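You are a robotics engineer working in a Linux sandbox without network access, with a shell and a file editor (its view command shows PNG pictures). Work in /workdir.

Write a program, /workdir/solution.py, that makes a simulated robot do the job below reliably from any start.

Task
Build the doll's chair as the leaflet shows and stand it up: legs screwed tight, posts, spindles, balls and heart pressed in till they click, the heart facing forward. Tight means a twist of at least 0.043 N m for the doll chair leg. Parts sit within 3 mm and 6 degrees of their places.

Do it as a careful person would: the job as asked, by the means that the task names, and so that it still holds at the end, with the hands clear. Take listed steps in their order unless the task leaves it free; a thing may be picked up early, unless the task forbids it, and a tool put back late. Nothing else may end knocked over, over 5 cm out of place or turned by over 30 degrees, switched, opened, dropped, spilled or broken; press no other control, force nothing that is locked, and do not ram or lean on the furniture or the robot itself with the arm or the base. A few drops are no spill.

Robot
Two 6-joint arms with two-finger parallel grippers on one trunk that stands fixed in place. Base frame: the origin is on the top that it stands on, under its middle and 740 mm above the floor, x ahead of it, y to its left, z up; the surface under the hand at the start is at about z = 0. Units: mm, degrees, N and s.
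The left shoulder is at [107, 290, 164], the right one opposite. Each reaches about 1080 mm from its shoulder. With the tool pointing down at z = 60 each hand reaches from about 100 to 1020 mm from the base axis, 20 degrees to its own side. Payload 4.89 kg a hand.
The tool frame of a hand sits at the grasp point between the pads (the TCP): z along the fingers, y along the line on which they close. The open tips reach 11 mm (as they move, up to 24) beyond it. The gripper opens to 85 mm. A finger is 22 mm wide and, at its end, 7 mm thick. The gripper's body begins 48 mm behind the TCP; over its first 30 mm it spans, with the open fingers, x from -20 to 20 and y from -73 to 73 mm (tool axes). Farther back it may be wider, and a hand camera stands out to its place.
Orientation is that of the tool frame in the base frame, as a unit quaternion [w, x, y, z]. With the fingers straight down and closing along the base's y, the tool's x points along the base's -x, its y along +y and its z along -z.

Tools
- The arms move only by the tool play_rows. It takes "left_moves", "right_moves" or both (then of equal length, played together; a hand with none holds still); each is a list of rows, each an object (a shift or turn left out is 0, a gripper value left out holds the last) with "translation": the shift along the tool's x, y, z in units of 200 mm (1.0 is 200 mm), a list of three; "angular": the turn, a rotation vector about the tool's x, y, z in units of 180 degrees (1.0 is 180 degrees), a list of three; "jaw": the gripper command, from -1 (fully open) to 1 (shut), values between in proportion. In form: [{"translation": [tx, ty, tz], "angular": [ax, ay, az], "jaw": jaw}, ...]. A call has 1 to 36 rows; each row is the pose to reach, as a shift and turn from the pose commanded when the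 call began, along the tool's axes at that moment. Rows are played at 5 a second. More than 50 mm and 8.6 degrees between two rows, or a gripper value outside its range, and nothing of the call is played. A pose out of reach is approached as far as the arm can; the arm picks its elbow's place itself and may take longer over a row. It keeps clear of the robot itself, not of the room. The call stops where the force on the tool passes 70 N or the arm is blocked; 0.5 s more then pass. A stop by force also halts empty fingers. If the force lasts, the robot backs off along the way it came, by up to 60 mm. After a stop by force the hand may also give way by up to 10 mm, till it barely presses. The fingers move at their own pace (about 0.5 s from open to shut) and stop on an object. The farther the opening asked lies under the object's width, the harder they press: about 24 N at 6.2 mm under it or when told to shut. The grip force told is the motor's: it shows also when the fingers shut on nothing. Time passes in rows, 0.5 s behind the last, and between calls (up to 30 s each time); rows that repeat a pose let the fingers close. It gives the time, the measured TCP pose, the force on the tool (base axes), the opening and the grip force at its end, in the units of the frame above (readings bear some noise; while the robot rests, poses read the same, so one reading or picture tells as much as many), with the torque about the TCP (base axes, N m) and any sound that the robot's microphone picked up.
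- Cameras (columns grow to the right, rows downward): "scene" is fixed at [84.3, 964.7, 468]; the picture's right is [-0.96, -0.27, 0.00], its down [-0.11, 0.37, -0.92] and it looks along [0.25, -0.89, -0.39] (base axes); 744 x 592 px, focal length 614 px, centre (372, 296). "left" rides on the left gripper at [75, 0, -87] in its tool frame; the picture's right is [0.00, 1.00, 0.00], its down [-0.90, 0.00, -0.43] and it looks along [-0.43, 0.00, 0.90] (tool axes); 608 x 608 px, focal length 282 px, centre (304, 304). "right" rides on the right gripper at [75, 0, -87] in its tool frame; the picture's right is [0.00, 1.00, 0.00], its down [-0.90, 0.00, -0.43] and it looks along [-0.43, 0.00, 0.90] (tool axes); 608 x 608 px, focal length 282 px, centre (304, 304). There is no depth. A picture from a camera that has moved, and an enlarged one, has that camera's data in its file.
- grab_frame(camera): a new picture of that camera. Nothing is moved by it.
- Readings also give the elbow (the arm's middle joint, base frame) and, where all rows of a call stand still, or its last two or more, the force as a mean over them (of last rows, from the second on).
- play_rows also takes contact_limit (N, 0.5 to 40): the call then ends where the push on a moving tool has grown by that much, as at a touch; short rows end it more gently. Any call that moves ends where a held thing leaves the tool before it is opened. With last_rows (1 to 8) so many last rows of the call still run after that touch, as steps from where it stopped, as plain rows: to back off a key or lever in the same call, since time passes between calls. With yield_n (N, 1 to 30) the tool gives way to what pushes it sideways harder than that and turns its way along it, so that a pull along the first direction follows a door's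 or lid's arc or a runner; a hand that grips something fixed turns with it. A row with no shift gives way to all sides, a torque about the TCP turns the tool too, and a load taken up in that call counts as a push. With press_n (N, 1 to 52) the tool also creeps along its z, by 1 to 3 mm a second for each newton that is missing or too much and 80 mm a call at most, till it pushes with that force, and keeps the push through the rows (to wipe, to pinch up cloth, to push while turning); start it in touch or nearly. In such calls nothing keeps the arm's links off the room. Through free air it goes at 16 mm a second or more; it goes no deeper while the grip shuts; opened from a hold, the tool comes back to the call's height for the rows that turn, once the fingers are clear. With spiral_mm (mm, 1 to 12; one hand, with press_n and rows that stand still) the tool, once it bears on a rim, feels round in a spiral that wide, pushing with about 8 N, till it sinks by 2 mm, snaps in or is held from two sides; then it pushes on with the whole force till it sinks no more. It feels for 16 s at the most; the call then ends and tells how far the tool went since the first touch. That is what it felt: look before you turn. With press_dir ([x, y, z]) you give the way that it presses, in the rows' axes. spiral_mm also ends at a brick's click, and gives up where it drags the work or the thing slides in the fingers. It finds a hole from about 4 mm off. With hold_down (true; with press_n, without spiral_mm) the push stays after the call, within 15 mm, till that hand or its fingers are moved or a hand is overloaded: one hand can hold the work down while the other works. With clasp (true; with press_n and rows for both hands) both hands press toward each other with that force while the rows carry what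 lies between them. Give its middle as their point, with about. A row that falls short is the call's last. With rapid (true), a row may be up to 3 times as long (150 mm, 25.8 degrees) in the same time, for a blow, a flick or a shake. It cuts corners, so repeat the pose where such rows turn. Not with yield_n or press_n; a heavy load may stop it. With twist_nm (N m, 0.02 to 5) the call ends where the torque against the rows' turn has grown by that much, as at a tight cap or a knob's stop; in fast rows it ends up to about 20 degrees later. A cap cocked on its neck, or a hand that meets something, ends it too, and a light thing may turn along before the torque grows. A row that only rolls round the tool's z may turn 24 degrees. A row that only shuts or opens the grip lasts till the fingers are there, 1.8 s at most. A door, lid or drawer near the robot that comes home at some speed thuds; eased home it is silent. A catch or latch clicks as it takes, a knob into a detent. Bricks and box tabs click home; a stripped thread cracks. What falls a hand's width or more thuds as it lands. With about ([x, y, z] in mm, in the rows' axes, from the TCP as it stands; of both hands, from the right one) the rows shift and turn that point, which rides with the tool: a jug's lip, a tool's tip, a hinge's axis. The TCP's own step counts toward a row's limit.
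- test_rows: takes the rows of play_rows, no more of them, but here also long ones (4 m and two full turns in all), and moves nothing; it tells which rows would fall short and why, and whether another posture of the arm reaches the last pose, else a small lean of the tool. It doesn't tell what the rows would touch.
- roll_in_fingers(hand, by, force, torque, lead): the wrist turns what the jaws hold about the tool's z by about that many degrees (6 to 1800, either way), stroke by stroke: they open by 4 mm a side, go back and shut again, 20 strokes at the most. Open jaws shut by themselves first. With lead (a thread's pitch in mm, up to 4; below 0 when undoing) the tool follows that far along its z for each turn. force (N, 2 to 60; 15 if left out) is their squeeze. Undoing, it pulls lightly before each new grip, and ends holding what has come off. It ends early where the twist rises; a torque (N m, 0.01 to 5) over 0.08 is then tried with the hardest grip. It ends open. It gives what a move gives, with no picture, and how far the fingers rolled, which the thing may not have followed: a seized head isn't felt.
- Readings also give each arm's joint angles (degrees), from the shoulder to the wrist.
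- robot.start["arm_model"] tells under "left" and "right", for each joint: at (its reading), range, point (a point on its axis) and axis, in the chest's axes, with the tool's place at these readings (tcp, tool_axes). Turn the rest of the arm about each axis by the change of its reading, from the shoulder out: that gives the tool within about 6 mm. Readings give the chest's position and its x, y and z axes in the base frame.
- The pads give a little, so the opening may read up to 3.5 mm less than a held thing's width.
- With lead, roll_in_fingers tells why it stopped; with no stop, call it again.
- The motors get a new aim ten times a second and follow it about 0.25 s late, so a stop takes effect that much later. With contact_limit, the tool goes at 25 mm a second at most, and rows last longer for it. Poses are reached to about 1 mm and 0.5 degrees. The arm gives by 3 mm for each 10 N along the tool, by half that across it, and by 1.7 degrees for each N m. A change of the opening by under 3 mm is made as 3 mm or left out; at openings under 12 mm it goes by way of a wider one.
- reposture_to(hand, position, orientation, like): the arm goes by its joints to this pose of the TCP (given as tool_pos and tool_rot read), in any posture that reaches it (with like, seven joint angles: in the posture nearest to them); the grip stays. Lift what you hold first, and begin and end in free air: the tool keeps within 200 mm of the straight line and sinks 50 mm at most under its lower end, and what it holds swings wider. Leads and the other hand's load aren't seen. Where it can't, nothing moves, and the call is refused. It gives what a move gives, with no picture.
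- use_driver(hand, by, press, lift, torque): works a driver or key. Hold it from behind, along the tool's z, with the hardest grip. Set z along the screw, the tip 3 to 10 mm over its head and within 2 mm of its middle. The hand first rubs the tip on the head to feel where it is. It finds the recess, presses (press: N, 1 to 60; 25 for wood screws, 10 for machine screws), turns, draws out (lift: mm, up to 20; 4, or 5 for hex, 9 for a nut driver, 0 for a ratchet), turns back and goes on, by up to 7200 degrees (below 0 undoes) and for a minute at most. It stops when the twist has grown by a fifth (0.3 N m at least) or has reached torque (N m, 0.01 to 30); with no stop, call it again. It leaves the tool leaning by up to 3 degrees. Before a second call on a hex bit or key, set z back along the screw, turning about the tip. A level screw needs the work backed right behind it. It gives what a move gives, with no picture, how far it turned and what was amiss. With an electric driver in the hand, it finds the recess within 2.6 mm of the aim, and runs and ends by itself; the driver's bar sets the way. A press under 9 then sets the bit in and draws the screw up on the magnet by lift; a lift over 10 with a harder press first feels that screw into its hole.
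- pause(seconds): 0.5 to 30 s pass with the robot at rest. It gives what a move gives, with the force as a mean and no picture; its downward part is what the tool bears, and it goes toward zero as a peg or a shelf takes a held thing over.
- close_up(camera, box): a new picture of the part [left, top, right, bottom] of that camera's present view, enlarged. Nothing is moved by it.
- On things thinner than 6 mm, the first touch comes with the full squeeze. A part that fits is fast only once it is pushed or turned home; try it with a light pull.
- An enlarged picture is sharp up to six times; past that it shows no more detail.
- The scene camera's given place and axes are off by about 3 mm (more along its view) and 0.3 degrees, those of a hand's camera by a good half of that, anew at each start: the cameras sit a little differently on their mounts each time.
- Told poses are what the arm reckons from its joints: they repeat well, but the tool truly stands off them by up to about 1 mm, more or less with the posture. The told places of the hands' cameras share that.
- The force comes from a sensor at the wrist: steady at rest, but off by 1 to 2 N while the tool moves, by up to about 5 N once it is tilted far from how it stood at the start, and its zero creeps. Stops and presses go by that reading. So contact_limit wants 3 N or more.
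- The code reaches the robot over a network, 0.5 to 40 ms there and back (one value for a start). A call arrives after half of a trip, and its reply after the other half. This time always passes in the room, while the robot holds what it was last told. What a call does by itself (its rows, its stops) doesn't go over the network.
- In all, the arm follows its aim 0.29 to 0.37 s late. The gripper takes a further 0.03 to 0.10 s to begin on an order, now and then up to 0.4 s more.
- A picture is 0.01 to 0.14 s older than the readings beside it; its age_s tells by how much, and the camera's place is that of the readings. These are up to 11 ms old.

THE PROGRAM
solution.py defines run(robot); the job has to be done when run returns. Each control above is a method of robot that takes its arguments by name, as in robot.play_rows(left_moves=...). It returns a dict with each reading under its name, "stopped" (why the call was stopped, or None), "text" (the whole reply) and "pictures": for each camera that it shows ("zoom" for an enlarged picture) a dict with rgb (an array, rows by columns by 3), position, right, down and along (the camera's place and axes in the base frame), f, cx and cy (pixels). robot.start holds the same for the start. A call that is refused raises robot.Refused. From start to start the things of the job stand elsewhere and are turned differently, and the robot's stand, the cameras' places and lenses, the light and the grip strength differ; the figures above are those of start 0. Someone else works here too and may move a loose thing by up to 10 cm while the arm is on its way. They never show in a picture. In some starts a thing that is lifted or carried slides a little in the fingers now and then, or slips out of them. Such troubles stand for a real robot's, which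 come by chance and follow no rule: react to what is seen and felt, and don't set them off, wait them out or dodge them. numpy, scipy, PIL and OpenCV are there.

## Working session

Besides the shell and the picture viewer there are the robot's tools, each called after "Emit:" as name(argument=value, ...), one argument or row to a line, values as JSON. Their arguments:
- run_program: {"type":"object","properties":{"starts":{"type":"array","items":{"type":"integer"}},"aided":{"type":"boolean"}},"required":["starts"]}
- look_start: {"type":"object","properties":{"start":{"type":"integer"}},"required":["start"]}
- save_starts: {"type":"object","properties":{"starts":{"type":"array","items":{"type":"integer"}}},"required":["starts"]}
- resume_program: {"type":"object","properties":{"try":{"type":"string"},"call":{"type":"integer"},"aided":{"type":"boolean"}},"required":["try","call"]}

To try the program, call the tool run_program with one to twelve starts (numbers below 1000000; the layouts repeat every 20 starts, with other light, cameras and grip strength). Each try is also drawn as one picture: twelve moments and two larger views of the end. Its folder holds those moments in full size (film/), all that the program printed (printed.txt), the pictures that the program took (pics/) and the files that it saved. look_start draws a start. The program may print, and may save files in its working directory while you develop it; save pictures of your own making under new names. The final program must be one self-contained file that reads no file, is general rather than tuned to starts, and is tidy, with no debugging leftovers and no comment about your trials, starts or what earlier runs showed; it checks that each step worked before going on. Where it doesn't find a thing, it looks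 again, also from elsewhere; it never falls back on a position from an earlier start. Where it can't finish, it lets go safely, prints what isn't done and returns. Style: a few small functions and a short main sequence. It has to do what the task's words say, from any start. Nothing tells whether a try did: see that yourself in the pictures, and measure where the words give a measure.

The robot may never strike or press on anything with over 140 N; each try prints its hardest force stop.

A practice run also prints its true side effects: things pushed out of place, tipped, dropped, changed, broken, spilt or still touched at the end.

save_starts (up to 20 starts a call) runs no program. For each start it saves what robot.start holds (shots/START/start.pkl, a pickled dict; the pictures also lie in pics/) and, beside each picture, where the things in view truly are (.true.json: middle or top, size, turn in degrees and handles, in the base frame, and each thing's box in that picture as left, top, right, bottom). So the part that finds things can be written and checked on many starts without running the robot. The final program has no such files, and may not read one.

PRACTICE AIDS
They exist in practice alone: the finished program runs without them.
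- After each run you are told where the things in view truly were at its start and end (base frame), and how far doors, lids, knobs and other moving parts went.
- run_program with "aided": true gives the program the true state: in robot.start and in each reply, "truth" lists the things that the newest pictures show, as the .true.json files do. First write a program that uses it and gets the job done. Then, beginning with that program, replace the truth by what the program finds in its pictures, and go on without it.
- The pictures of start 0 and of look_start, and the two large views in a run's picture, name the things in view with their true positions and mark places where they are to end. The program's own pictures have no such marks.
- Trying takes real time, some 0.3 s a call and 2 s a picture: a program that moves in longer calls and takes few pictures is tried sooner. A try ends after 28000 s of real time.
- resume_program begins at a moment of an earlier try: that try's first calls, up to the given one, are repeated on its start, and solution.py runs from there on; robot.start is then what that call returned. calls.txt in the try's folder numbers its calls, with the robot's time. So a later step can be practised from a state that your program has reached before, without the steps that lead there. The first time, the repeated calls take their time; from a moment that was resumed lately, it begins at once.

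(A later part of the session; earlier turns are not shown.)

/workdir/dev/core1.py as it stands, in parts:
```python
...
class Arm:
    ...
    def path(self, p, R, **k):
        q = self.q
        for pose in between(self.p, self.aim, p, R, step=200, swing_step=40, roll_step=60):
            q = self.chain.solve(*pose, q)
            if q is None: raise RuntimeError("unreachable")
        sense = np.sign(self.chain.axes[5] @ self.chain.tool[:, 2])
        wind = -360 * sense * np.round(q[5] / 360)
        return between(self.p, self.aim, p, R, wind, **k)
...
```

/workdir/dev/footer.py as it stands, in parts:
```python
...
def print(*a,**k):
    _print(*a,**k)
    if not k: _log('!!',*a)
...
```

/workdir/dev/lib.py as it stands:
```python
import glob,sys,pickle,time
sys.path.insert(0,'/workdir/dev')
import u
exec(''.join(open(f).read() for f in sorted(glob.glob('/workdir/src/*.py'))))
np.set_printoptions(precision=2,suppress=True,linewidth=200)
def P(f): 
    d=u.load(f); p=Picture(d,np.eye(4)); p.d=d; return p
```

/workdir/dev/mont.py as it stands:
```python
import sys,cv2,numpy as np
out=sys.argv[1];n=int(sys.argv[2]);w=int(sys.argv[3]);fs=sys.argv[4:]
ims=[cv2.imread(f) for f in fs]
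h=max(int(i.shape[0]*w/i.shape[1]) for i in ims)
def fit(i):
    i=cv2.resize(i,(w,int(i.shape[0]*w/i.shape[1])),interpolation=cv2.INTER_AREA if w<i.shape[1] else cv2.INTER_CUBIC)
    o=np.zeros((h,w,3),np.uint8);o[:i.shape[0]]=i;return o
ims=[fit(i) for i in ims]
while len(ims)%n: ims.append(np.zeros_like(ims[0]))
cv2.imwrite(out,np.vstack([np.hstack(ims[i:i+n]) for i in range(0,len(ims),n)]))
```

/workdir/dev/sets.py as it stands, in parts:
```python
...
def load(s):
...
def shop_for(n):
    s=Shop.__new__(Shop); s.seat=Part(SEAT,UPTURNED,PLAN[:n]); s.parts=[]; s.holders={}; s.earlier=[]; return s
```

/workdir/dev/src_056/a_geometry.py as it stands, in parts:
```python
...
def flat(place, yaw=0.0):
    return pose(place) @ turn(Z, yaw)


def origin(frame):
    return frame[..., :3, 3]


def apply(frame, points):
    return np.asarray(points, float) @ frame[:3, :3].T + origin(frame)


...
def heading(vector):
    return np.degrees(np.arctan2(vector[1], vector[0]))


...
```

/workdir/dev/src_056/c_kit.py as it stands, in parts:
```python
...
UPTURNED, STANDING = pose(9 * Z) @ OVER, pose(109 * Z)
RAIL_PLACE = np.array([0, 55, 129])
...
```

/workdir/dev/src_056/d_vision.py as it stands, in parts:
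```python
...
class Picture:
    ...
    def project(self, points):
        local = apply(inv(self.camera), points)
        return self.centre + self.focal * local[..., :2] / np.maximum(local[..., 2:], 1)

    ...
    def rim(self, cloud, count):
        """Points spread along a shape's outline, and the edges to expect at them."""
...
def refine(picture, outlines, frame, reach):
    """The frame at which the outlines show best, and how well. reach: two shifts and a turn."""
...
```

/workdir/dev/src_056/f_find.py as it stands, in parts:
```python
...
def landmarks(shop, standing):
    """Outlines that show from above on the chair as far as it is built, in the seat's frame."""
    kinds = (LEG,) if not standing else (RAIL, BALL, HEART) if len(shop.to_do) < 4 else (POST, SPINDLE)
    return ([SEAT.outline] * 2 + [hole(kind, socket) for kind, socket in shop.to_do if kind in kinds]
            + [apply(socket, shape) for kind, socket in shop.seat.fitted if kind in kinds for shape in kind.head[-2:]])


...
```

View /workdir/runs/056_start611/film.png

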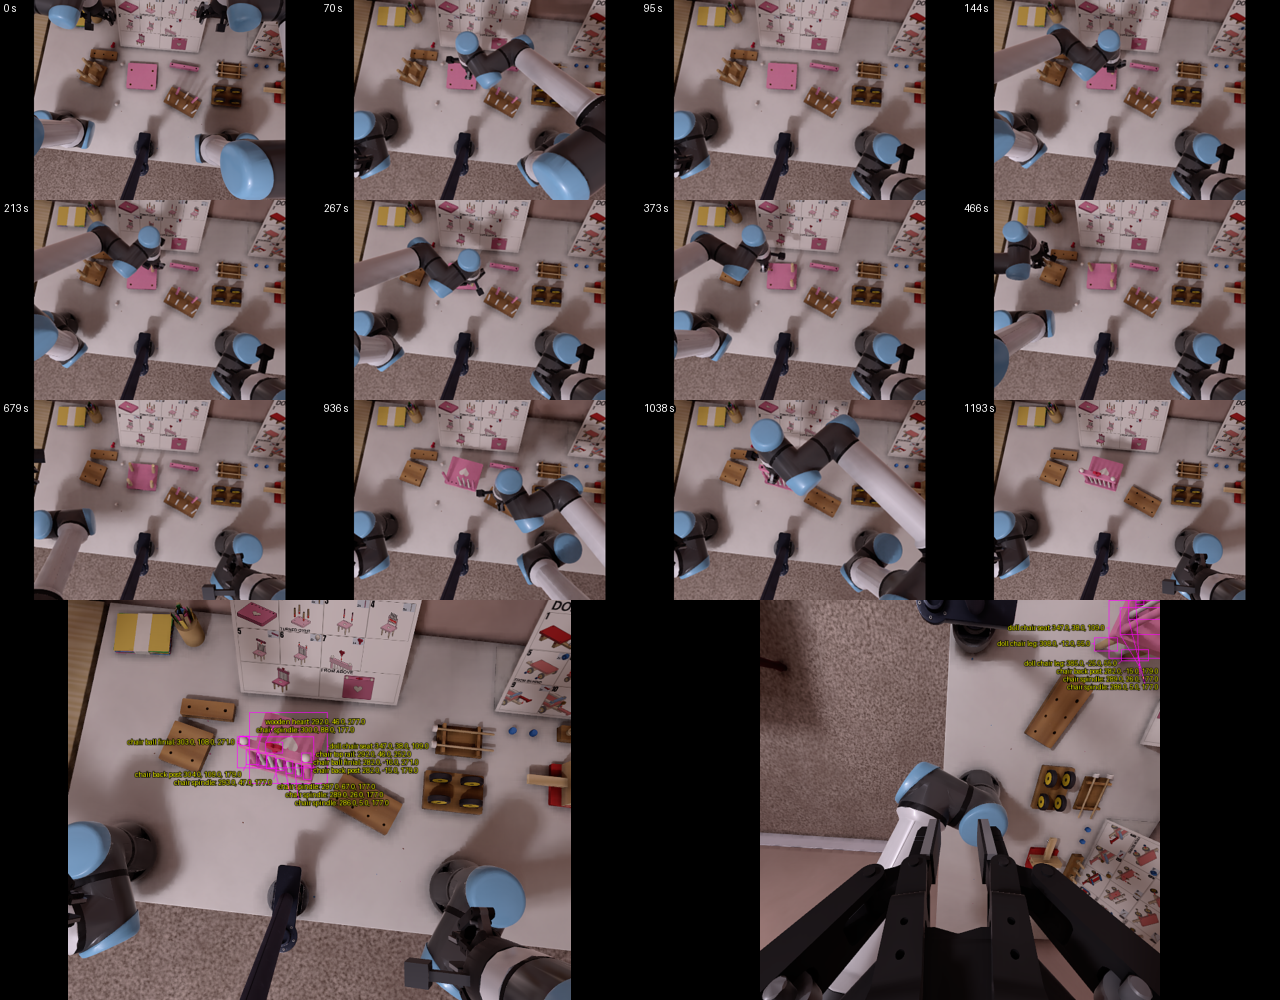

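Emit:
run_program(
  starts=[720,724,728,732,737,739],
)

```text
start 720: the program ran to its end; ended at 1244 s after 634 calls; force stops 0; side effects: none; picture: runs/057_start720/film.png
truly, at the start (base frame, mm): doll chair seat middle [283.0, 86.0, 9.0], turned 98.0 degrees; chair top rail middle [395.0, 41.0, 14.0], turned -82.0 degrees; doll chair leg middle [211.0, 329.0, 65.0], turned -96.0 degrees; doll chair leg middle [205.0, 269.0, 65.0], turned -96.0 degrees; doll chair leg middle [271.0, 323.0, 65.0], turned -96.0 degrees; doll chair leg middle [264.0, 263.0, 65.0], turned -96.0 degrees; chair back post middle [327.0, -76.0, 81.0], turned 92.0 degrees; chair back post middle [330.0, -166.0, 81.0], turned 92.0 degrees; chair spindle middle [329.0, -121.0, 79.0], turned 92.0 degrees; chair spindle middle [276.0, -55.0, 79.0], turned 92.0 degrees; chair spindle middle [278.0, -100.0, 79.0], turned 92.0 degrees; chair spindle middle [280.0, -145.0, 79.0], turned 92.0 degrees; chair spindle middle [281.0, -190.0, 79.0], turned 92.0 degrees; chair ball finial middle [358.0, 330.0, 13.0], turned 128.0 degrees; chair ball finial middle [141.0, 147.0, 13.0], turned -81.0 degrees; wooden heart middle [327.0, 470.0, 19.0], turned -178.0 degrees
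truly, at the end (base frame, mm): doll chair seat middle [272.0, 113.0, 109.0], turned 61.0 degrees; chair top rail middle [223.0, 139.0, 252.0], turned -119.0 degrees; doll chair leg middle [287.0, 42.0, 55.0], turned -43.0 degrees; doll chair leg middle [219.0, 79.0, 55.0], turned -76.0 degrees; chair back post middle [193.0, 84.0, 179.0], turned 62.0 degrees; chair ball finial middle [253.0, 195.0, 271.0], turned 11.0 degrees; chair ball finial middle [193.0, 84.0, 271.0], turned -18.0 degrees; wooden heart middle [223.0, 139.0, 278.0], turned 62.0 degrees
The chair is built.

start 724: the program ran to its end; ended at 1381 s after 677 calls; force stops 0; side effects: none; picture: runs/057_start724/film.png
truly, at the start (base frame, mm): doll chair seat middle [323.0, 18.0, 9.0], turned 93.0 degrees; chair top rail middle [426.0, 24.0, 14.0], turned -87.0 degrees; doll chair leg middle [152.0, 304.0, 65.0], turned -118.0 degrees; doll chair leg middle [133.0, 243.0, 66.0], turned -118.0 degrees; doll chair leg middle [205.0, 276.0, 65.0], turned -118.0 degrees; doll chair leg middle [177.0, 223.0, 65.0], turned -118.0 degrees; chair back post middle [173.0, -66.0, 81.0], turned 78.0 degrees; chair back post middle [154.0, -154.0, 81.0], turned 78.0 degrees; chair spindle middle [163.0, -110.0, 79.0], turned 78.0 degrees; chair spindle middle [128.0, -34.0, 79.0], turned 78.0 degrees; chair spindle middle [119.0, -78.0, 79.0], turned 78.0 degrees; chair spindle middle [110.0, -122.0, 79.0], turned 78.0 degrees; chair spindle middle [101.0, -166.0, 79.0], turned 78.0 degrees; chair ball finial middle [207.0, 378.0, 13.0], turned -29.0 degrees; chair ball finial middle [426.0, -79.0, 13.0], turned -14.0 degrees; wooden heart middle [281.0, 412.0, 19.0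], turned 24.0 degrees
truly, at the end (base frame, mm): doll chair seat middle [245.0, 89.0, 109.0], turned 61.0 degrees; chair top rail middle [197.0, 117.0, 252.0], turned -119.0 degrees; doll chair leg middle [314.0, 114.0, 55.0], turned -74.0 degrees; doll chair leg middle [192.0, 56.0, 55.0], turned -74.0 degrees; doll chair leg middle [246.0, 152.0, 55.0], turned -58.0 degrees; doll chair leg middle [260.0, 18.0, 55.0], turned -74.0 degrees; chair back post middle [166.0, 61.0, 179.0], turned 61.0 degrees; chair back post middle [228.0, 171.0, 179.0], turned 62.0 degrees; chair spindle middle [217.0, 153.0, 177.0], turned 92.0 degrees; chair spindle middle [197.0, 116.0, 177.0], turned 76.0 degrees; chair spindle middle [207.0, 135.0, 177.0], turned 46.0 degrees; chair spindle middle [176.0, 80.0, 177.0], turned 91.0 degrees; chair spindle middle [187.0, 98.0, 177.0], turned 61.0 degrees; chair ball finial middle [227.0, 172.0, 271.0], turned -163.0 degrees; chair ball finial middle [166.0, 62.0, 271.0], turned -28.0 degrees; wooden heart middle [197.0, 117.0, 277.0], turned 60.0 degrees
Trouble: the top rail is not where it was.
The chair is built.

start 728: the program ran to its end; ended at 1382 s after 689 calls; force stops 0; side effects: none; picture: runs/057_start728/film.png
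truly, at the start (base frame, mm): doll chair seat middle [340.0, 67.0, 9.0], turned 78.0 degrees; chair top rail middle [472.0, -6.0, 14.0], turned -88.0 degrees; doll chair leg middle [315.0, 356.0, 65.0], turned -78.0 degrees; doll chair leg middle [327.0, 298.0, 65.0], turned -78.0 degrees; doll chair leg middle [374.0, 368.0, 65.0], turned -78.0 degrees; doll chair leg middle [386.0, 310.0, 65.0], turned -78.0 degrees; chair back post middle [310.0, -90.0, 81.0], turned 102.0 degrees; chair back post middle [329.0, -178.0, 81.0], turned 102.0 degrees; chair spindle middle [319.0, -134.0, 79.0], turned 102.0 degrees; chair spindle middle [257.0, -78.0, 79.0], turned 102.0 degrees; chair spindle middle [266.0, -122.0, 79.0], turned 102.0 degrees; chair spindle middle [275.0, -166.0, 79.0], turned 102.0 degrees; chair spindle middle [284.0, -211.0, 79.0], turned 102.0 degrees; chair ball finial middle [447.0, 417.0, 13.0], turned -45.0 degrees; chair ball finial middle [528.0, 335.0, 13.0], turned -140.0 degrees; wooden heart middle [506.0, 268.0, 19.0], turned 28.0 degrees
truly, at the end (base frame, mm): doll chair seat middle [347.0, 65.0, 109.0], turned 82.0 degrees; chair top rail middle [292.0, 72.0, 252.0], turned -98.0 degrees; doll chair leg middle [309.0, 14.0, 55.0], turned -61.0 degrees; doll chair leg middle [325.0, 123.0, 55.0], turned -91.0 degrees; doll chair leg middle [387.0, 4.0, 55.0], turned -57.0 degrees; doll chair leg middle [402.0, 113.0, 55.0], turned -83.0 degrees; chair back post middle [284.0, 10.0, 179.0], turned 81.0 degrees; chair back post middle [301.0, 135.0, 179.0], turned 82.0 degrees; chair spindle middle [298.0, 114.0, 177.0], turned 127.0 degrees; chair spindle middle [292.0, 72.0, 177.0], turned 111.0 degrees; chair spindle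 middle [295.0, 93.0, 177.0], turned 157.0 degrees; chair spindle middle [289.0, 51.0, 177.0], turned 111.0 degrees; chair spindle middle [286.0, 31.0, 177.0], turned 111.0 degrees; chair ball finial middle [284.0, 9.0, 271.0], turned -113.0 degrees; chair ball finial middle [301.0, 134.0, 271.0], turned 166.0 degrees; wooden heart middle [292.0, 72.0, 278.0], turned 82.0 degrees
Trouble: the left hand met something on its way.
Trouble: the right hand met something on its way.
The chair is built.

start 732: the program ran to its end; ended at 1472 s after 772 calls; force stops 0; side effects: none; picture: runs/057_start732/film.png
truly, at the start (base frame, mm): doll chair seat middle [380.0, 186.0, 9.0], turned 89.0 degrees; chair top rail middle [486.0, 145.0, 14.0], turned 86.0 degrees; doll chair leg middle [300.0, 422.0, 65.0], turned -91.0 degrees; doll chair leg middle [299.0, 362.0, 65.0], turned -91.0 degrees; doll chair leg middle [360.0, 421.0, 65.0], turned -91.0 degrees; doll chair leg middle [359.0, 361.0, 65.0], turned -91.0 degrees; chair back post middle [358.0, -5.0, 81.0], turned 123.0 degrees; chair back post middle [407.0, -80.0, 81.0], turned 123.0 degrees; chair spindle middle [382.0, -42.0, 79.0], turned 123.0 degrees; chair spindle middle [304.0, -13.0, 79.0], turned 123.0 degrees; chair spindle middle [328.0, -51.0, 79.0], turned 123.0 degrees; chair spindle middle [352.0, -88.0, 79.0], turned 123.0 degrees; chair spindle middle [377.0, -126.0, 79.0], turned 123.0 degrees; chair ball finial middle [219.0, 261.0, 13.0], turned 128.0 degrees; chair ball finial middle [376.0, 303.0, 13.0], turned 147.0 degrees; wooden heart middle [267.0, 207.0, 19.0], turned 23.0 degrees
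truly, at the end (base frame, mm): doll chair seat middle [166.0, -11.0, 109.0], turned 48.0 degrees; chair top rail middle [126.0, 26.0, 252.0], turned -132.0 degrees; doll chair leg middle [181.0, 49.0, 55.0], turned -90.0 degrees; doll chair leg middle [107.0, -32.0, 55.0], turned -88.0 degrees; doll chair leg middle [239.0, -3.0, 55.0], turned -89.0 degrees; doll chair leg middle [165.0, -84.0, 55.0], turned -104.0 degrees; chair back post middle [168.0, 72.0, 179.0], turned 48.0 degrees; chair back post middle [83.0, -21.0, 179.0], turned -133.0 degrees; chair spindle middle [97.0, -6.0, 177.0], turned 153.0 degrees; chair spindle middle [154.0, 57.0, 177.0], turned 137.0 degrees; chair spindle middle [140.0, 41.0, 177.0], turned -163.0 degrees; chair spindle middle [126.0, 26.0, 177.0], turned -163.0 degrees; chair spindle middle [111.0, 10.0, 177.0], turned -163.0 degrees; chair ball finial middle [168.0, 72.0, 271.0], turned -130.0 degrees; chair ball finial middle [83.0, -21.0, 271.0], turned 90.0 degrees; wooden heart middle [126.0, 26.0, 278.0], turned 47.0 degrees
Trouble: the top rail did not find its hole.
The chair is built.

start 737: the program ran to its end; ended at 1323 s after 684 calls; force stops 0; side effects: none; picture: runs/057_start737/film.png
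truly, at the start (base frame, mm): doll chair seat middle [359.0, 68.0, 9.0], turned 92.0 degrees; chair top rail middle [167.0, 38.0, 14.0], turned -155.0 degrees; doll chair leg middle [163.0, 279.0, 65.0], turned -77.0 degrees; doll chair leg middle [176.0, 221.0, 65.0], turned -77.0 degrees; doll chair leg middle [222.0, 293.0, 65.0], turned -77.0 degrees; doll chair leg middle [235.0, 234.0, 65.0], turned -77.0 degrees; chair back post middle [399.0, -113.0, 81.0], turned 114.0 degrees; chair back post middle [436.0, -195.0, 81.0], turned 114.0 degrees; chair spindle middle [417.0, -154.0, 79.0], turned 114.0 degrees; chair spindle middle [344.0, -113.0, 79.0], turned 114.0 degrees; chair spindle middle [363.0, -154.0, 79.0], turned 114.0 degrees; chair spindle middle [381.0, -195.0, 79.0], turned 114.0 degrees; chair spindle middle [399.0, -236.0, 79.0], turned 114.0 degrees; chair ball finial middle [202.0, 369.0, 13.0], turned -97.0 degrees; chair ball finial middle [470.0, -7.0, 13.0], turned -52.0 degrees; wooden heart middle [369.0, 176.0, 19.0], turned -157.0 degrees
truly, at the end (base frame, mm): doll chair seat middle [344.0, 20.0, 109.0], turned 59.0 degrees; chair top rail middle [297.0, 49.0, 252.0], turned -121.0 degrees; doll chair leg middle [357.0, -52.0, 55.0], turned -122.0 degrees; doll chair leg middle [290.0, -12.0, 55.0], turned -108.0 degrees; chair back post middle [264.0, -6.0, 179.0], turned 59.0 degrees; chair back post middle [330.0, 102.0, 179.0], turned 59.0 degrees; chair spindle middle [275.0, 12.0, 177.0], turned 134.0 degrees; chair spindle middle [319.0, 84.0, 177.0], turned 150.0 degrees; chair spindle middle [297.0, 48.0, 177.0], turned 89.0 degrees; chair spindle middle [308.0, 66.0, 177.0], turned 150.0 degrees; chair spindle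 middle [286.0, 30.0, 177.0], turned -91.0 degrees; chair ball finial middle [330.0, 103.0, 271.0], turned -159.0 degrees; chair ball finial middle [265.0, -5.0, 271.0], turned -110.0 degrees; wooden heart middle [297.0, 49.0, 277.0], turned -121.0 degrees
Trouble: the spindle is not where it was.
The chair is built.

start 739: the program ran to its end; ended at 1194 s after 628 calls; force stops 0; side effects: none; picture: runs/057_start739/film.png
truly, at the start (base frame, mm): doll chair seat middle [276.0, -5.0, 9.0], turned 85.0 degrees; chair top rail middle [388.0, 16.0, 14.0], turned -85.0 degrees; doll chair leg middle [151.0, 275.0, 65.0], turned -74.0 degrees; doll chair leg middle [167.0, 217.0, 65.0], turned -74.0 degrees; doll chair leg middle [208.0, 291.0, 65.0], turned -74.0 degrees; doll chair leg middle [225.0, 233.0, 65.0], turned -74.0 degrees; chair back post middle [199.0, -151.0, 81.0], turned 110.0 degrees; chair back post middle [230.0, -235.0, 81.0], turned 110.0 degrees; chair spindle middle [214.0, -193.0, 79.0], turned 110.0 degrees; chair spindle middle [144.0, -147.0, 79.0], turned 110.0 degrees; chair spindle middle [159.0, -189.0, 79.0], turned 110.0 degrees; chair spindle middle [175.0, -232.0, 79.0], turned 110.0 degrees; chair spindle middle [191.0, -274.0, 79.0], turned 110.0 degrees; chair ball finial middle [305.0, 229.0, 13.0], turned -56.0 degrees; chair ball finial middle [172.0, 144.0, 13.0], turned 138.0 degrees; wooden heart middle [303.0, 137.0, 19.0], turned -130.0 degrees
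truly, at the end (base frame, mm): doll chair seat middle [221.0, -11.0, 109.0], turned 50.0 degrees; chair top rail middle [179.0, 23.0, 252.0], turned -130.0 degrees; doll chair leg middle [223.0, -84.0, 55.0], turned -130.0 degrees; doll chair leg middle [163.0, -35.0, 55.0], turned -115.0 degrees; chair back post middle [139.0, -25.0, 179.0], turned 52.0 degrees; chair back post middle [219.0, 72.0, 179.0], turned 53.0 degrees; chair spindle middle [192.0, 40.0, 177.0], turned 52.0 degrees; chair spindle middle [206.0, 56.0, 177.0], turned 127.0 degrees; chair ball finial middle [219.0, 71.0, 271.0], turned -5.0 degrees; chair ball finial middle [139.0, -26.0, 271.0], turned 127.0 degrees; wooden heart middle [179.0, 23.0, 277.0], turned -129.0 degrees
The chair is built.
```

```bash
cd /workdir; cp solution.py dev/final_057.py; ls runs/057_start728 runs/057_start728/pics | head -24; ls runs/057_start728/pics | wc -l; sed -n 100,104p runs/057_start728/calls.txt | cut -c1-300; cat runs/057_start728/printed.txt
```

```text
runs/057_start728:
calls.txt
film
film.png
pics
printed.txt
solution.py

runs/057_start728/pics:
000_left.json
000_left.png
000_right.json
000_right.png
000_scene.json
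000_scene.png
001_left.json
001_left.png
002_right.json
002_right.png
006_zoom.json
006_zoom.png
007_zoom.json
007_zoom.png
010_zoom.json
342
100 214.1 s play_rows
101 215.2 s play_rows
102 216.1 s play_rows
103 218.8 s play_rows
104 220.1 s play_rows
Trouble: the left hand met something on its way.
Trouble: the right hand met something on its way.
The chair is built.
```

```bash
cd /workdir; dev/mk
```

```text
1933 solution.py
```

Emit:
run_program(
  starts=[728,732,724,737,841,846],
  aided=true,
)

```text
start 728: the program ran to its end; ended at 1233 s after 632 calls; force stops 0; side effects: none; picture: runs/058_start728/film.png
truly, at the start (base frame, mm): doll chair seat middle [340.0, 67.0, 9.0], turned 78.0 degrees; chair top rail middle [472.0, -6.0, 14.0], turned -88.0 degrees; doll chair leg middle [315.0, 356.0, 65.0], turned -78.0 degrees; doll chair leg middle [327.0, 298.0, 65.0], turned -78.0 degrees; doll chair leg middle [374.0, 368.0, 65.0], turned -78.0 degrees; doll chair leg middle [386.0, 310.0, 65.0], turned -78.0 degrees; chair back post middle [310.0, -90.0, 81.0], turned 102.0 degrees; chair back post middle [329.0, -178.0, 81.0], turned 102.0 degrees; chair spindle middle [319.0, -134.0, 79.0], turned 102.0 degrees; chair spindle middle [257.0, -78.0, 79.0], turned 102.0 degrees; chair spindle middle [266.0, -122.0, 79.0], turned 102.0 degrees; chair spindle middle [275.0, -166.0, 79.0], turned 102.0 degrees; chair spindle middle [284.0, -211.0, 79.0], turned 102.0 degrees; chair ball finial middle [447.0, 417.0, 13.0], turned -45.0 degrees; chair ball finial middle [528.0, 335.0, 13.0], turned -140.0 degrees; wooden heart middle [506.0, 268.0, 19.0], turned 28.0 degrees
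truly, at the end (base frame, mm): doll chair seat middle [349.0, 65.0, 109.0], turned 79.0 degrees; chair top rail middle [295.0, 75.0, 252.0], turned -101.0 degrees; doll chair leg middle [330.0, 124.0, 55.0], turned -93.0 degrees; doll chair leg middle [385.0, 1.0, 55.0], turned -55.0 degrees; doll chair leg middle [407.0, 109.0, 55.0], turned -86.0 degrees; chair back post middle [283.0, 14.0, 179.0], turned 78.0 degrees; chair back post middle [307.0, 137.0, 179.0], turned 78.0 degrees; chair spindle middle [303.0, 117.0, 177.0], turned 124.0 degrees; chair spindle middle [295.0, 75.0, 177.0], turned 88.0 degrees; chair spindle middle [299.0, 96.0, 177.0], turned 154.0 degrees; chair spindle middle [291.0, 55.0, 177.0], turned 108.0 degrees; chair spindle middle [287.0, 34.0, 177.0], turned 81.0 degrees; chair ball finial middle [283.0, 13.0, 271.0], turned -116.0 degrees; chair ball finial middle [308.0, 136.0, 271.0], turned 163.0 degrees; wooden heart middle [295.0, 75.0, 278.0], turned 80.0 degrees
The chair is built.

start 732: the program ran to its end; ended at 1286 s after 653 calls; force stops 0; side effects: none; picture: runs/058_start732/film.png
truly, at the start (base frame, mm): doll chair seat middle [380.0, 186.0, 9.0], turned 89.0 degrees; chair top rail middle [486.0, 145.0, 14.0], turned 86.0 degrees; doll chair leg middle [300.0, 422.0, 65.0], turned -91.0 degrees; doll chair leg middle [299.0, 362.0, 65.0], turned -91.0 degrees; doll chair leg middle [360.0, 421.0, 65.0], turned -91.0 degrees; doll chair leg middle [359.0, 361.0, 65.0], turned -91.0 degrees; chair back post middle [358.0, -5.0, 81.0], turned 123.0 degrees; chair back post middle [407.0, -80.0, 81.0], turned 123.0 degrees; chair spindle middle [382.0, -42.0, 79.0], turned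 123.0 degrees; chair spindle middle [304.0, -13.0, 79.0], turned 123.0 degrees; chair spindle middle [328.0, -51.0, 79.0], turned 123.0 degrees; chair spindle middle [352.0, -88.0, 79.0], turned 123.0 degrees; chair spindle middle [377.0, -126.0, 79.0], turned 123.0 degrees; chair ball finial middle [219.0, 261.0, 13.0], turned 128.0 degrees; chair ball finial middle [376.0, 303.0, 13.0], turned 147.0 degrees; wooden heart middle [267.0, 207.0, 19.0], turned 23.0 degrees
truly, at the end (base frame, mm): doll chair seat middle [174.0, -9.0, 109.0], turned 49.0 degrees; chair top rail middle [132.0, 27.0, 252.0], turned 50.0 degrees; doll chair leg middle [175.0, -82.0, 55.0], turned -74.0 degrees; doll chair leg middle [116.0, -31.0, 55.0], turned -87.0 degrees; doll chair leg middle [187.0, 53.0, 55.0], turned -93.0 degrees; doll chair leg middle [246.0, 2.0, 55.0], turned -102.0 degrees; chair back post middle [173.0, 75.0, 179.0], turned 49.0 degrees; chair back post middle [91.0, -21.0, 179.0], turned -131.0 degrees; chair spindle middle [105.0, -5.0, 177.0], turned 155.0 degrees; chair spindle middle [160.0, 59.0, 177.0], turned 139.0 degrees; chair spindle middle [146.0, 43.0, 177.0], turned -161.0 degrees; chair spindle middle [132.0, 27.0, 177.0], turned 172.0 degrees; chair spindle middle [119.0, 11.0, 177.0], turned -161.0 degrees; chair ball finial middle [172.0, 75.0, 271.0], turned 167.0 degrees; chair ball finial middle [91.0, -21.0, 271.0], turned 75.0 degrees; wooden heart middle [132.0, 27.0, 278.0], turned 50.0 degrees
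The chair is built.

start 724: the program ran to its end; ended at 1295 s after 639 calls; force stops 0; side effects: none; picture: runs/058_start724/film.png
truly, at the start (base frame, mm): doll chair seat middle [323.0, 18.0, 9.0], turned 93.0 degrees; chair top rail middle [426.0, 24.0, 14.0], turned -87.0 degrees; doll chair leg middle [152.0, 304.0, 65.0], turned -118.0 degrees; doll chair leg middle [133.0, 243.0, 66.0], turned -118.0 degrees; doll chair leg middle [205.0, 276.0, 65.0], turned -118.0 degrees; doll chair leg middle [177.0, 223.0, 65.0], turned -118.0 degrees; chair back post middle [173.0, -66.0, 81.0], turned 78.0 degrees; chair back post middle [154.0, -154.0, 81.0], turned 78.0 degrees; chair spindle middle [163.0, -110.0, 79.0], turned 78.0 degrees; chair spindle middle [128.0, -34.0, 79.0], turned 78.0 degrees; chair spindle middle [119.0, -78.0, 79.0], turned 78.0 degrees; chair spindle middle [110.0, -122.0, 79.0], turned 78.0 degrees; chair spindle middle [101.0, -166.0, 79.0], turned 78.0 degrees; chair ball finial middle [207.0, 378.0, 13.0], turned -29.0 degrees; chair ball finial middle [426.0, -79.0, 13.0], turned -14.0 degrees; wooden heart middle [281.0, 412.0, 19.0], turned 24.0 degrees
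truly, at the end (base frame, mm): doll chair seat middle [248.0, 88.0, 109.0], turned 59.0 degrees; chair top rail middle [201.0, 116.0, 252.0], turned -121.0 degrees; doll chair leg middle [318.0, 110.0, 55.0], turned -76.0 degrees; doll chair leg middle [194.0, 56.0, 55.0], turned -76.0 degrees; doll chair leg middle [251.0, 150.0, 55.0], turned -60.0 degrees; doll chair leg middle [261.0, 16.0, 55.0], turned -75.0 degrees; chair back post middle [169.0, 62.0, 179.0], turned 60.0 degrees; chair back post middle [234.0, 170.0, 179.0], turned 61.0 degrees; chair spindle middle [212.0, 134.0, 177.0], turned 135.0 degrees; chair spindle middle [201.0, 116.0, 177.0], turned 75.0 degrees; chair spindle middle [223.0, 152.0, 177.0], turned 76.0 degrees; chair spindle middle [180.0, 80.0, 177.0], turned 90.0 degrees; chair spindle middle [190.0, 98.0, 177.0], turned 60.0 degrees; chair ball finial middle [234.0, 170.0, 271.0], turned -165.0 degrees; chair ball finial middle [169.0, 62.0, 271.0], turned -16.0 degrees; wooden heart middle [201.0, 116.0, 277.0], turned -121.0 degrees
The chair is built.

start 737: the program ran to its end; ended at 1178 s after 629 calls; force stops 0; side effects: none; picture: runs/058_start737/film.png
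truly, at the start (base frame, mm): doll chair seat middle [359.0, 68.0, 9.0], turned 92.0 degrees; chair top rail middle [167.0, 38.0, 14.0], turned -155.0 degrees; doll chair leg middle [163.0, 279.0, 65.0], turned -77.0 degrees; doll chair leg middle [176.0, 221.0, 65.0], turned -77.0 degrees; doll chair leg middle [222.0, 293.0, 65.0], turned -77.0 degrees; doll chair leg middle [235.0, 234.0, 65.0], turned -77.0 degrees; chair back post middle [399.0, -113.0, 81.0], turned 114.0 degrees; chair back post middle [436.0, -195.0, 81.0], turned 114.0 degrees; chair spindle middle [417.0, -154.0, 79.0], turned 114.0 degrees; chair spindle middle [344.0, -113.0, 79.0], turned 114.0 degrees; chair spindle middle [363.0, -154.0, 79.0], turned 114.0 degrees; chair spindle middle [381.0, -195.0, 79.0], turned 114.0 degrees; chair spindle middle [399.0, -236.0, 79.0], turned 114.0 degrees; chair ball finial middle [202.0, 369.0, 13.0], turned -97.0 degrees; chair ball finial middle [470.0, -7.0, 13.0], turned -52.0 degrees; wooden heart middle [369.0, 176.0, 19.0], turned -157.0 degrees
truly, at the end (base frame, mm): doll chair seat middle [342.0, 43.0, 109.0], turned 58.0 degrees; chair top rail middle [295.0, 72.0, 252.0], turned -122.0 degrees; doll chair leg middle [354.0, -29.0, 55.0], turned -123.0 degrees; doll chair leg middle [288.0, 12.0, 55.0], turned -108.0 degrees; chair back post middle [263.0, 18.0, 179.0], turned 59.0 degrees; chair back post middle [329.0, 125.0, 179.0], turned -120.0 degrees; chair spindle middle [274.0, 36.0, 177.0], turned 149.0 degrees; chair spindle middle [296.0, 72.0, 177.0], turned 88.0 degrees; chair spindle middle [307.0, 90.0, 177.0], turned 88.0 degrees; chair spindle middle [318.0, 108.0, 177.0], turned 148.0 degrees; chair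 spindle middle [285.0, 54.0, 177.0], turned -151.0 degrees; chair ball finial middle [328.0, 125.0, 271.0], turned -159.0 degrees; chair ball finial middle [262.0, 18.0, 271.0], turned -101.0 degrees; wooden heart middle [295.0, 72.0, 277.0], turned -122.0 degrees
The chair is built.

start 841: the program ran to its end; ended at 1195 s after 630 calls; force stops 0; side effects: none; picture: runs/058_start841/film.png
truly, at the start (base frame, mm): doll chair seat middle [341.0, 111.0, 9.0], turned 96.0 degrees; chair top rail middle [434.0, -68.0, 14.0], turned -80.0 degrees; doll chair leg middle [209.0, 304.0, 65.0], turned -78.0 degrees; doll chair leg middle [221.0, 245.0, 65.0], turned -78.0 degrees; doll chair leg middle [267.0, 316.0, 65.0], turned -78.0 degrees; doll chair leg middle [280.0, 258.0, 65.0], turned -78.0 degrees; chair back post middle [353.0, -70.0, 81.0], turned 55.0 degrees; chair back post middle [301.0, -144.0, 81.0], turned 55.0 degrees; chair spindle middle [327.0, -107.0, 79.0], turned 55.0 degrees; chair spindle middle [325.0, -23.0, 79.0], turned 55.0 degrees; chair spindle middle [299.0, -60.0, 79.0], turned 55.0 degrees; chair spindle middle [273.0, -97.0, 79.0], turned 55.0 degrees; chair spindle middle [248.0, -134.0, 79.0], turned 55.0 degrees; chair ball finial middle [359.0, 321.0, 13.0], turned 176.0 degrees; chair ball finial middle [453.0, 140.0, 13.0], turned 35.0 degrees; wooden heart middle [200.0, 96.0, 19.0], turned -75.0 degrees
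truly, at the end (base frame, mm): doll chair seat middle [349.0, 165.0, 109.0], turned 60.0 degrees; chair top rail middle [302.0, 193.0, 252.0], turned -120.0 degrees; doll chair leg middle [363.0, 94.0, 55.0], turned -106.0 degrees; doll chair leg middle [296.0, 133.0, 55.0], turned -76.0 degrees; doll chair leg middle [351.0, 228.0, 55.0], turned -105.0 degrees; chair back post middle [333.0, 248.0, 179.0], turned 61.0 degrees; chair back post middle [270.0, 138.0, 179.0], turned 61.0 degrees; chair spindle middle [312.0, 211.0, 177.0], turned 46.0 degrees; chair spindle middle [302.0, 193.0, 177.0], turned 75.0 degrees; chair spindle middle [323.0, 229.0, 177.0], turned 75.0 degrees; chair spindle middle [291.0, 175.0, 177.0], turned 76.0 degrees; chair spindle middle [281.0, 157.0, 177.0], turned 75.0 degrees; chair ball finial middle [270.0, 139.0, 271.0], turned -139.0 degrees; chair ball finial middle [334.0, 248.0, 271.0], turned -24.0 degrees; wooden heart middle [302.0, 193.0, 277.0], turned -120.0 degrees
The chair is built.

start 846: the program ran to its end; ended at 1254 s after 634 calls; force stops 0; side effects: none; picture: runs/058_start846/film.png
truly, at the start (base frame, mm): doll chair seat middle [352.0, 95.0, 9.0], turned 84.0 degrees; chair top rail middle [396.0, -128.0, 14.0], turned 71.0 degrees; doll chair leg middle [289.0, 408.0, 65.0], turned -77.0 degrees; doll chair leg middle [302.0, 349.0, 65.0], turned -77.0 degrees; doll chair leg middle [348.0, 421.0, 65.0], turned -77.0 degrees; doll chair leg middle [361.0, 362.0, 65.0], turned -77.0 degrees; chair back post middle [240.0, -139.0, 81.0], turned 97.0 degrees; chair spindle middle [176.0, -34.0, 79.0], turned 97.0 degrees; chair spindle middle [182.0, -79.0, 79.0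], turned 97.0 degrees; chair spindle middle [188.0, -123.0, 79.0], turned 97.0 degrees; chair spindle middle [193.0, -168.0, 79.0], turned 97.0 degrees; chair ball finial middle [496.0, 319.0, 13.0], turned -120.0 degrees; wooden heart middle [500.0, 448.0, 19.0], turned -178.0 degrees; craft stick bundle middle [665.0, 398.0, 57.0], turned 90.0 degrees; chair leaflet middle [634.0, 95.0, 133.0], turned -93.0 degrees; foam sheet pack middle [655.0, 532.0, 8.0], turned -86.0 degrees
truly, at the end (base frame, mm): doll chair seat middle [344.0, 90.0, 109.0], turned 77.0 degrees; chair top rail middle [291.0, 102.0, 252.0], turned 78.0 degrees; doll chair leg middle [327.0, 150.0, 55.0], turned -80.0 degrees; doll chair leg middle [303.0, 42.0, 55.0], turned -58.0 degrees; doll chair leg middle [403.0, 133.0, 55.0], turned -74.0 degrees; doll chair leg middle [379.0, 25.0, 55.0], turned -58.0 degrees; chair back post middle [277.0, 40.0, 179.0], turned 46.0 degrees; chair back post middle [304.0, 163.0, 179.0], turned 79.0 degrees; chair spindle middle [300.0, 142.0, 177.0], turned 108.0 degrees; chair spindle middle [291.0, 101.0, 177.0], turned 93.0 degrees; chair spindle middle [295.0, 122.0, 177.0], turned 63.0 degrees; chair spindle middle [286.0, 81.0, 177.0], turned 123.0 degrees; chair spindle middle [282.0, 60.0, 177.0], turned 107.0 degrees; chair ball finial middle [278.0, 40.0, 271.0], turned 138.0 degrees; wooden heart middle [291.0, 102.0, 278.0], turned 78.0 degrees
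The chair is built.
```

```bash
cd /workdir; cp dev/final_057.py solution.py; cat > dev/pre.py <<'EOF'
import sys,glob,json,os,numpy as np
out=[]
for r in sys.argv[1:]:
    fs=sorted(glob.glob(f'/workdir/runs/{r}/pics/*_zoom.json'),key=lambda f:int(os.path.basename(f).split('_')[0]))
    J=[json.load(open(f)) for f in fs]
    sv=[abs(j['position'][2]-517)<6 and abs(j['cy']-547)<8 for j in J]
    starts=[i for i in range(len(J)) if sv[i] and not sv[i-1]]
    print(r,[os.path.basename(fs[i])[:3] for i in starts])
    for i in starts[1:]:
        print('  ',[(os.path.basename(fs[k])[:3],np.round(J[k]['position']).astype(int).tolist()) for k in range(i-5,i)])
EOF
python3 dev/pre.py 057_start728 057_start732 057_start724 057_start737; for r in runs/058*; do echo -n "$r "; grep 'in after' $r/log.txt | awk '{printf "%s ", $4}'; echo; done
```

```text
057_start728 ['006', '335', '653', '687']
   [('270', [382, 233, 251]), ('277', [280, 80, 334]), ('278', [280, 80, 334]), ('283', [279, 88, 210]), ('284', [279, 88, 210])]
   [('629', [311, 197, 439]), ('630', [311, 197, 439]), ('636', [308, 197, 397]), ('637', [308, 197, 397]), ('648', [439, 232, 187])]
   [('675', [394, 169, 516]), ('676', [394, 168, 516]), ('679', [481, 268, 418]), ('680', [481, 268, 418]), ('683', [440, 232, 187])]
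057_start732 ['006', '335', '690']
   [('271', [307, 475, 251]), ('277', [339, 304, 333]), ('278', [339, 304, 333]), ('284', [337, 304, 208]), ('285', [337, 304, 208])]
   [('571', [489, 223, 173]), ('578', [165, 15, 418]), ('579', [165, 15, 418]), ('584', [164, 16, 374]), ('585', [164, 16, 374])]
057_start724 ['006', '331', '585']
   [('267', [205, 248, 254]), ('273', [322, 22, 334]), ('274', [322, 22, 334]), ('280', [317, 20, 209]), ('281', [317, 20, 209])]
   [('560', [216, 66, 479]), ('561', [216, 66, 479]), ('566', [215, 68, 332]), ('567', [215, 68, 332]), ('581', [432, -47, 174])]
057_start737 ['006', '337', '483']
   [('273', [270, 233, 252]), ('280', [342, 71, 336]), ('281', [342, 71, 336]), ('286', [340, 70, 209]), ('287', [340, 70, 209])]
   [('461', [271, -75, 480]), ('462', [271, -75, 480]), ('467', [270, -77, 335]), ('468', [270, -77, 335]), ('481', [338, -189, 276])]
runs/058_start724 4 4 4 7 4 4 5 5 4 4 5 4 4 4 4 
runs/058_start728 4 4 4 6 4 7 4 4 4 4 4 7 4 4 4 
runs/058_start732 5 4 5 4 6 4 4 4 5 7 5 4 4 4 4 
runs/058_start737 4 5 6 4 4 4 5 4 4 4 5 4 4 4 4 
runs/058_start841 4 5 4 4 4 4 4 4 4 4 7 5 4 4 4 
runs/058_start846 4 4 5 4 5 4 5 6 5 4 5 4 4 4 4 
```

```bash
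cd /workdir/runs; python3 ../dev/mont.py ../dev/m.jpg 4 380 057_start728/pics/{648,683}_zoom.png 057_start724/pics/581_zoom.png 057_start737/pics/481_zoom.png 057_start732/pics/{571,578,584,585}_zoom.png; ls 057_start728/pics | grep png | tail -14 | tr '\n' ' '
```

```text
709_zoom.png 710_zoom.png 713_zoom.png 714_zoom.png 716_zoom.png 723_zoom.png 724_zoom.png 729_zoom.png 730_zoom.png 741_zoom.png 742_zoom.png 743_zoom.png 744_zoom.png 745_zoom.png 
```

View /workdir/dev/m.jpg

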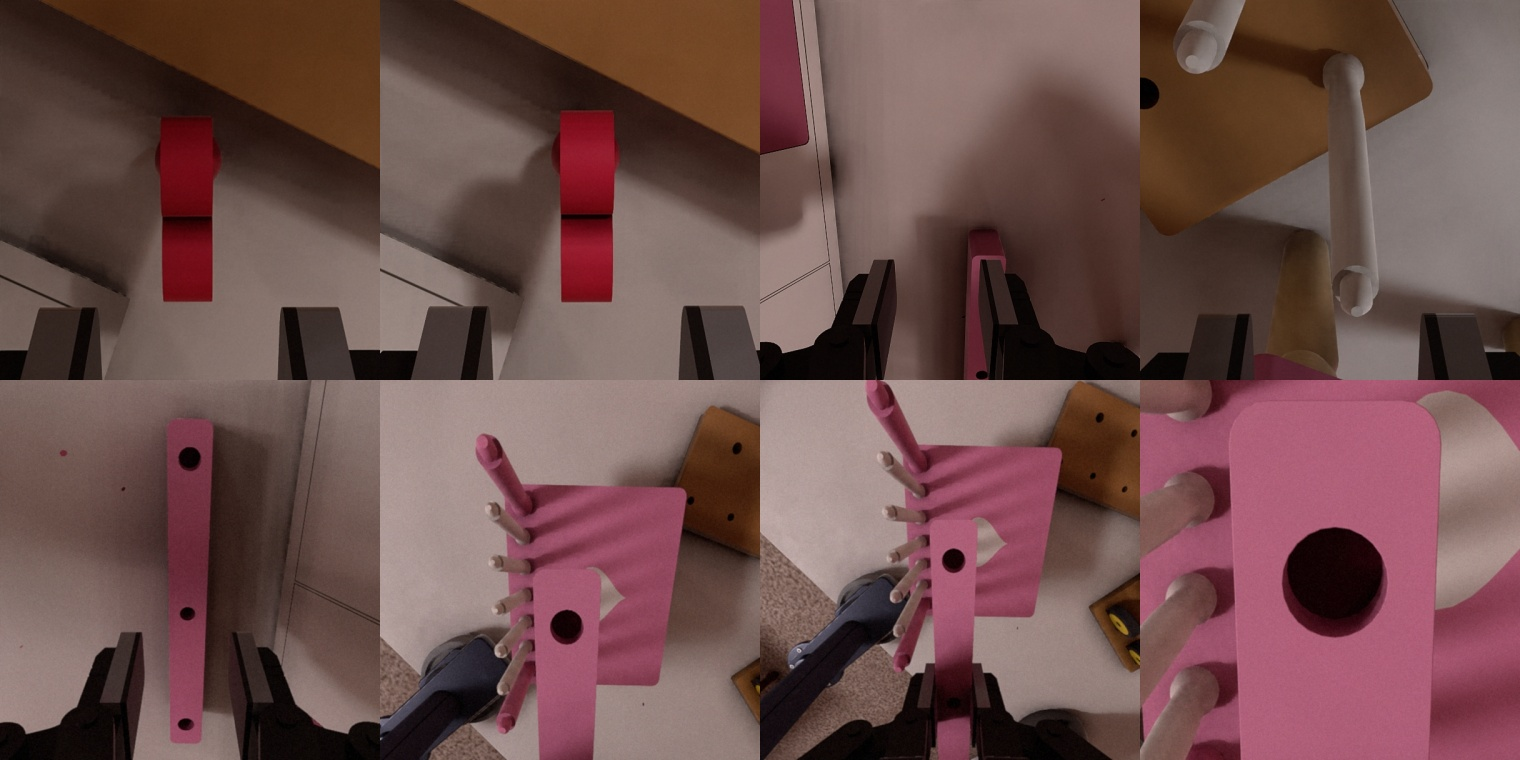

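```bash
cd /workdir/dev; cat > t57.py <<'EOF'
from sets import *
r='/workdir/runs/057_start732/pics/'
ns=sorted(int(os.path.basename(f)[:3]) for f in glob.glob(r+'*_zoom.png'))
print([n for n in ns if n>540])
shop=shop_for(11); fs=[]
for n in [578,584]+[n for n in ns if 725<n<760]:
    p=P(f'{r}{n:03d}_zoom'); c=origin(p.camera)
    if norm(c[:2]-(150,10))<120 and p.focal<900:
        f,s=refine(p,landmarks(shop,True),flat((168,-11,0),48)@STANDING,(15,15,8))
        print(n,c,round(heading(p.camera[:,0]),1),round(p.focal),origin(f),round(heading(f[:,0]),2),apply(f,RAIL_PLACE),round(s,2))
        im=p.rgb[:,:,::-1].copy()
        for o in landmarks(shop,True):
            for q in p.project(p.rim(apply(f,o),40)[0]): cv2.circle(im,tuple(np.rint(q).astype(int).tolist()),0,(0,255,0),-1)
        cv2.imwrite(f'/tmp/q{n}.png',im); fs.append(f'/tmp/q{n}.png')
    else: print(n,c,round(p.focal))
os.system('python3 mont.py m.jpg 2 608 '+' '.join(fs[:4]))
EOF
python3 t57.py; awk '$1>=500 && $1<=625 {printf "%s:%s%s ", $1,$2,($4=="play_rows"?"":"P")}' ../runs/057_start732/calls.txt; grep -A9 'DONE 11' ../runs/058_start732/log.txt | cut -c1-190
```

```text
[544, 550, 551, 556, 557, 571, 578, 579, 584, 585, 690, 691, 693, 694, 696, 697, 699, 700, 703, 704, 706, 707, 709, 710, 712, 713, 716, 717, 720, 721, 723, 724, 727, 728, 733, 734, 745, 753, 754, 759, 760, 773, 780, 781, 786, 787, 800, 807, 808, 813, 814, 826, 827, 828, 829, 830]
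578 [165.4  15.1 418.5] -39.0 530 [171.45 -11.88 109.  ] 49.83 [129.42  23.6  238.  ] 0.37
584 [164.   16.4 373.9] -39.0 388 [171.5  -11.97 109.  ] 49.92 [129.42  23.44 238.  ] 0.35
727 [136.3  -7.4 418.2] 136.7 533 [165.19 -10.65 109.  ] 46.75 [125.13  27.03 238.  ] 0.37
728 [136.3  -7.4 418.2] 1716
733 [136.8  -8.  381.4] 137.2 417 [165.22 -10.71 109.  ] 46.72 [125.17  27.   238.  ] 0.36
734 [136.8  -8.  381.4] 1716
745 [395.7 228.3 178.9] 1716
753 [ 39.8 -62.  440.3] 704
754 [ 39.9 -62.  440.2] 1716
759 [ 37.9 -65.5 396.3] 1716
500:1011.1 501:1016.3 502:1017.2 503:1019.0 504:1019.0P 505:1019.3P 506:1022.2 507:1023.5 508:1024.8 509:1026.1 510:1028.4 511:1029.9 512:1031.4 513:1033.0 514:1034.1 515:1035.4 516:1039.7 517:1045.3 518:1045.4P 519:1046.7 520:1050.0 521:1051.1 522:1052.7 523:1053.8 524:1058.5 525:1058.6P 526:1062.3P 527:1064.0 528:1069.2 529:1070.1 530:1074.0 531:1074.0P 532:1077.5P 533:1081.6 534:1082.9 535:1084.2 536:1085.5 537:1086.6 538:1087.5 539:1088.8 540:1090.1 541:1091.2 542:1092.1 543:1093.4 544:1094.5 545:1095.4 546:1096.7 547:1097.8 548:1098.8 549:1100.1 550:1101.2 551:1102.2 552:1103.5 553:1104.6 554:1105.5 555:1106.8 556:1107.9 557:1108.8 558:1110.1 559:1111.3 560:1112.2 561:1113.6 562:1114.9 563:1116.2 564:1117.1 565:1118.4 566:1119.6 567:1120.5 568:1121.9 569:1123.0 570:1123.9 571:1125.2 572:1126.4 573:1127.3 574:1128.6 575:1130.0 576:1131.3 577:1132.2 578:1133.5 579:1134.7 580:1135.6 581:1136.9 582:1138.2 583:1139.1 584:1140.4 585:1141.8 586:1142.7 587:1144.0 588:1145.2 589:1146.1 590:1147.4 591:1148.7 592:1150.1 593:1151.0 594:1152.3 595:1153.5 596:1154.5 597:1155.8 598:1157.0 599:1157.9 600:1159.2 601:1160.5 602:1161.4 603:1162.7 604:1163.9 605:1164.8 606:1166.1 607:1167.4 608:1168.7 609:1169.6 610:1170.9 611:1172.1 612:1173.0 613:1174.3 614:1175.5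 615:1176.4 616:1177.7 617:1178.9 618:1179.8 619:1181.2 620:1182.2 621:1183.2 622:1184.5 623:1185.7 624:1186.6 625:1187.9 [542|1080] DONE 11 real 1016s rss 361
[542|1080] grip 0s left top rail [486.3 144.5  -0. ] lean 0
[545|1089]  sight approach l top rail  s=0.69 d=[-0.5  0.  -0. ] r=[0.  0.  0.1] at [486.4 145.   -0. ] err=[ 0.4  0.  -0. ] dyaw=0.6 tilt=0
[552|1103]  sight chair l seat  s=0.42 d=[ 0.3 -0.4  0. ] r=[ 0.   0.  -0.6] at [173.5  -7.9 109. ] err=[0.5 0.1 0. ] dyaw=-0.4 tilt=0
[553|1103]  load top rail d [-0.2  0.7 -0. ] err=[-0.4  0.4 -0.4] dyaw=-0.5 tilt=1
[558|1118]  sight chair l seat  s=0.38 d=[ 0.1 -0.4  0. ] r=[0.  0.  0.1] at [173.9  -8.1 109. ] err=[ 0.9 -0.1  0. ] dyaw=-0.3 tilt=0
[559|1118]  load top rail d [0.  0.5 0. ] err=[ 0.5  0.3 -1. ] dyaw=-0.3 tilt=1
[563|1130]  in after 4 calls, off [ 0.  -0.5 -0.2]
[567|1136] DONE 12 real 1066s rss 361
[567|1136] grip 0s left ball [376.6 302.7   0. ] lean 0
```

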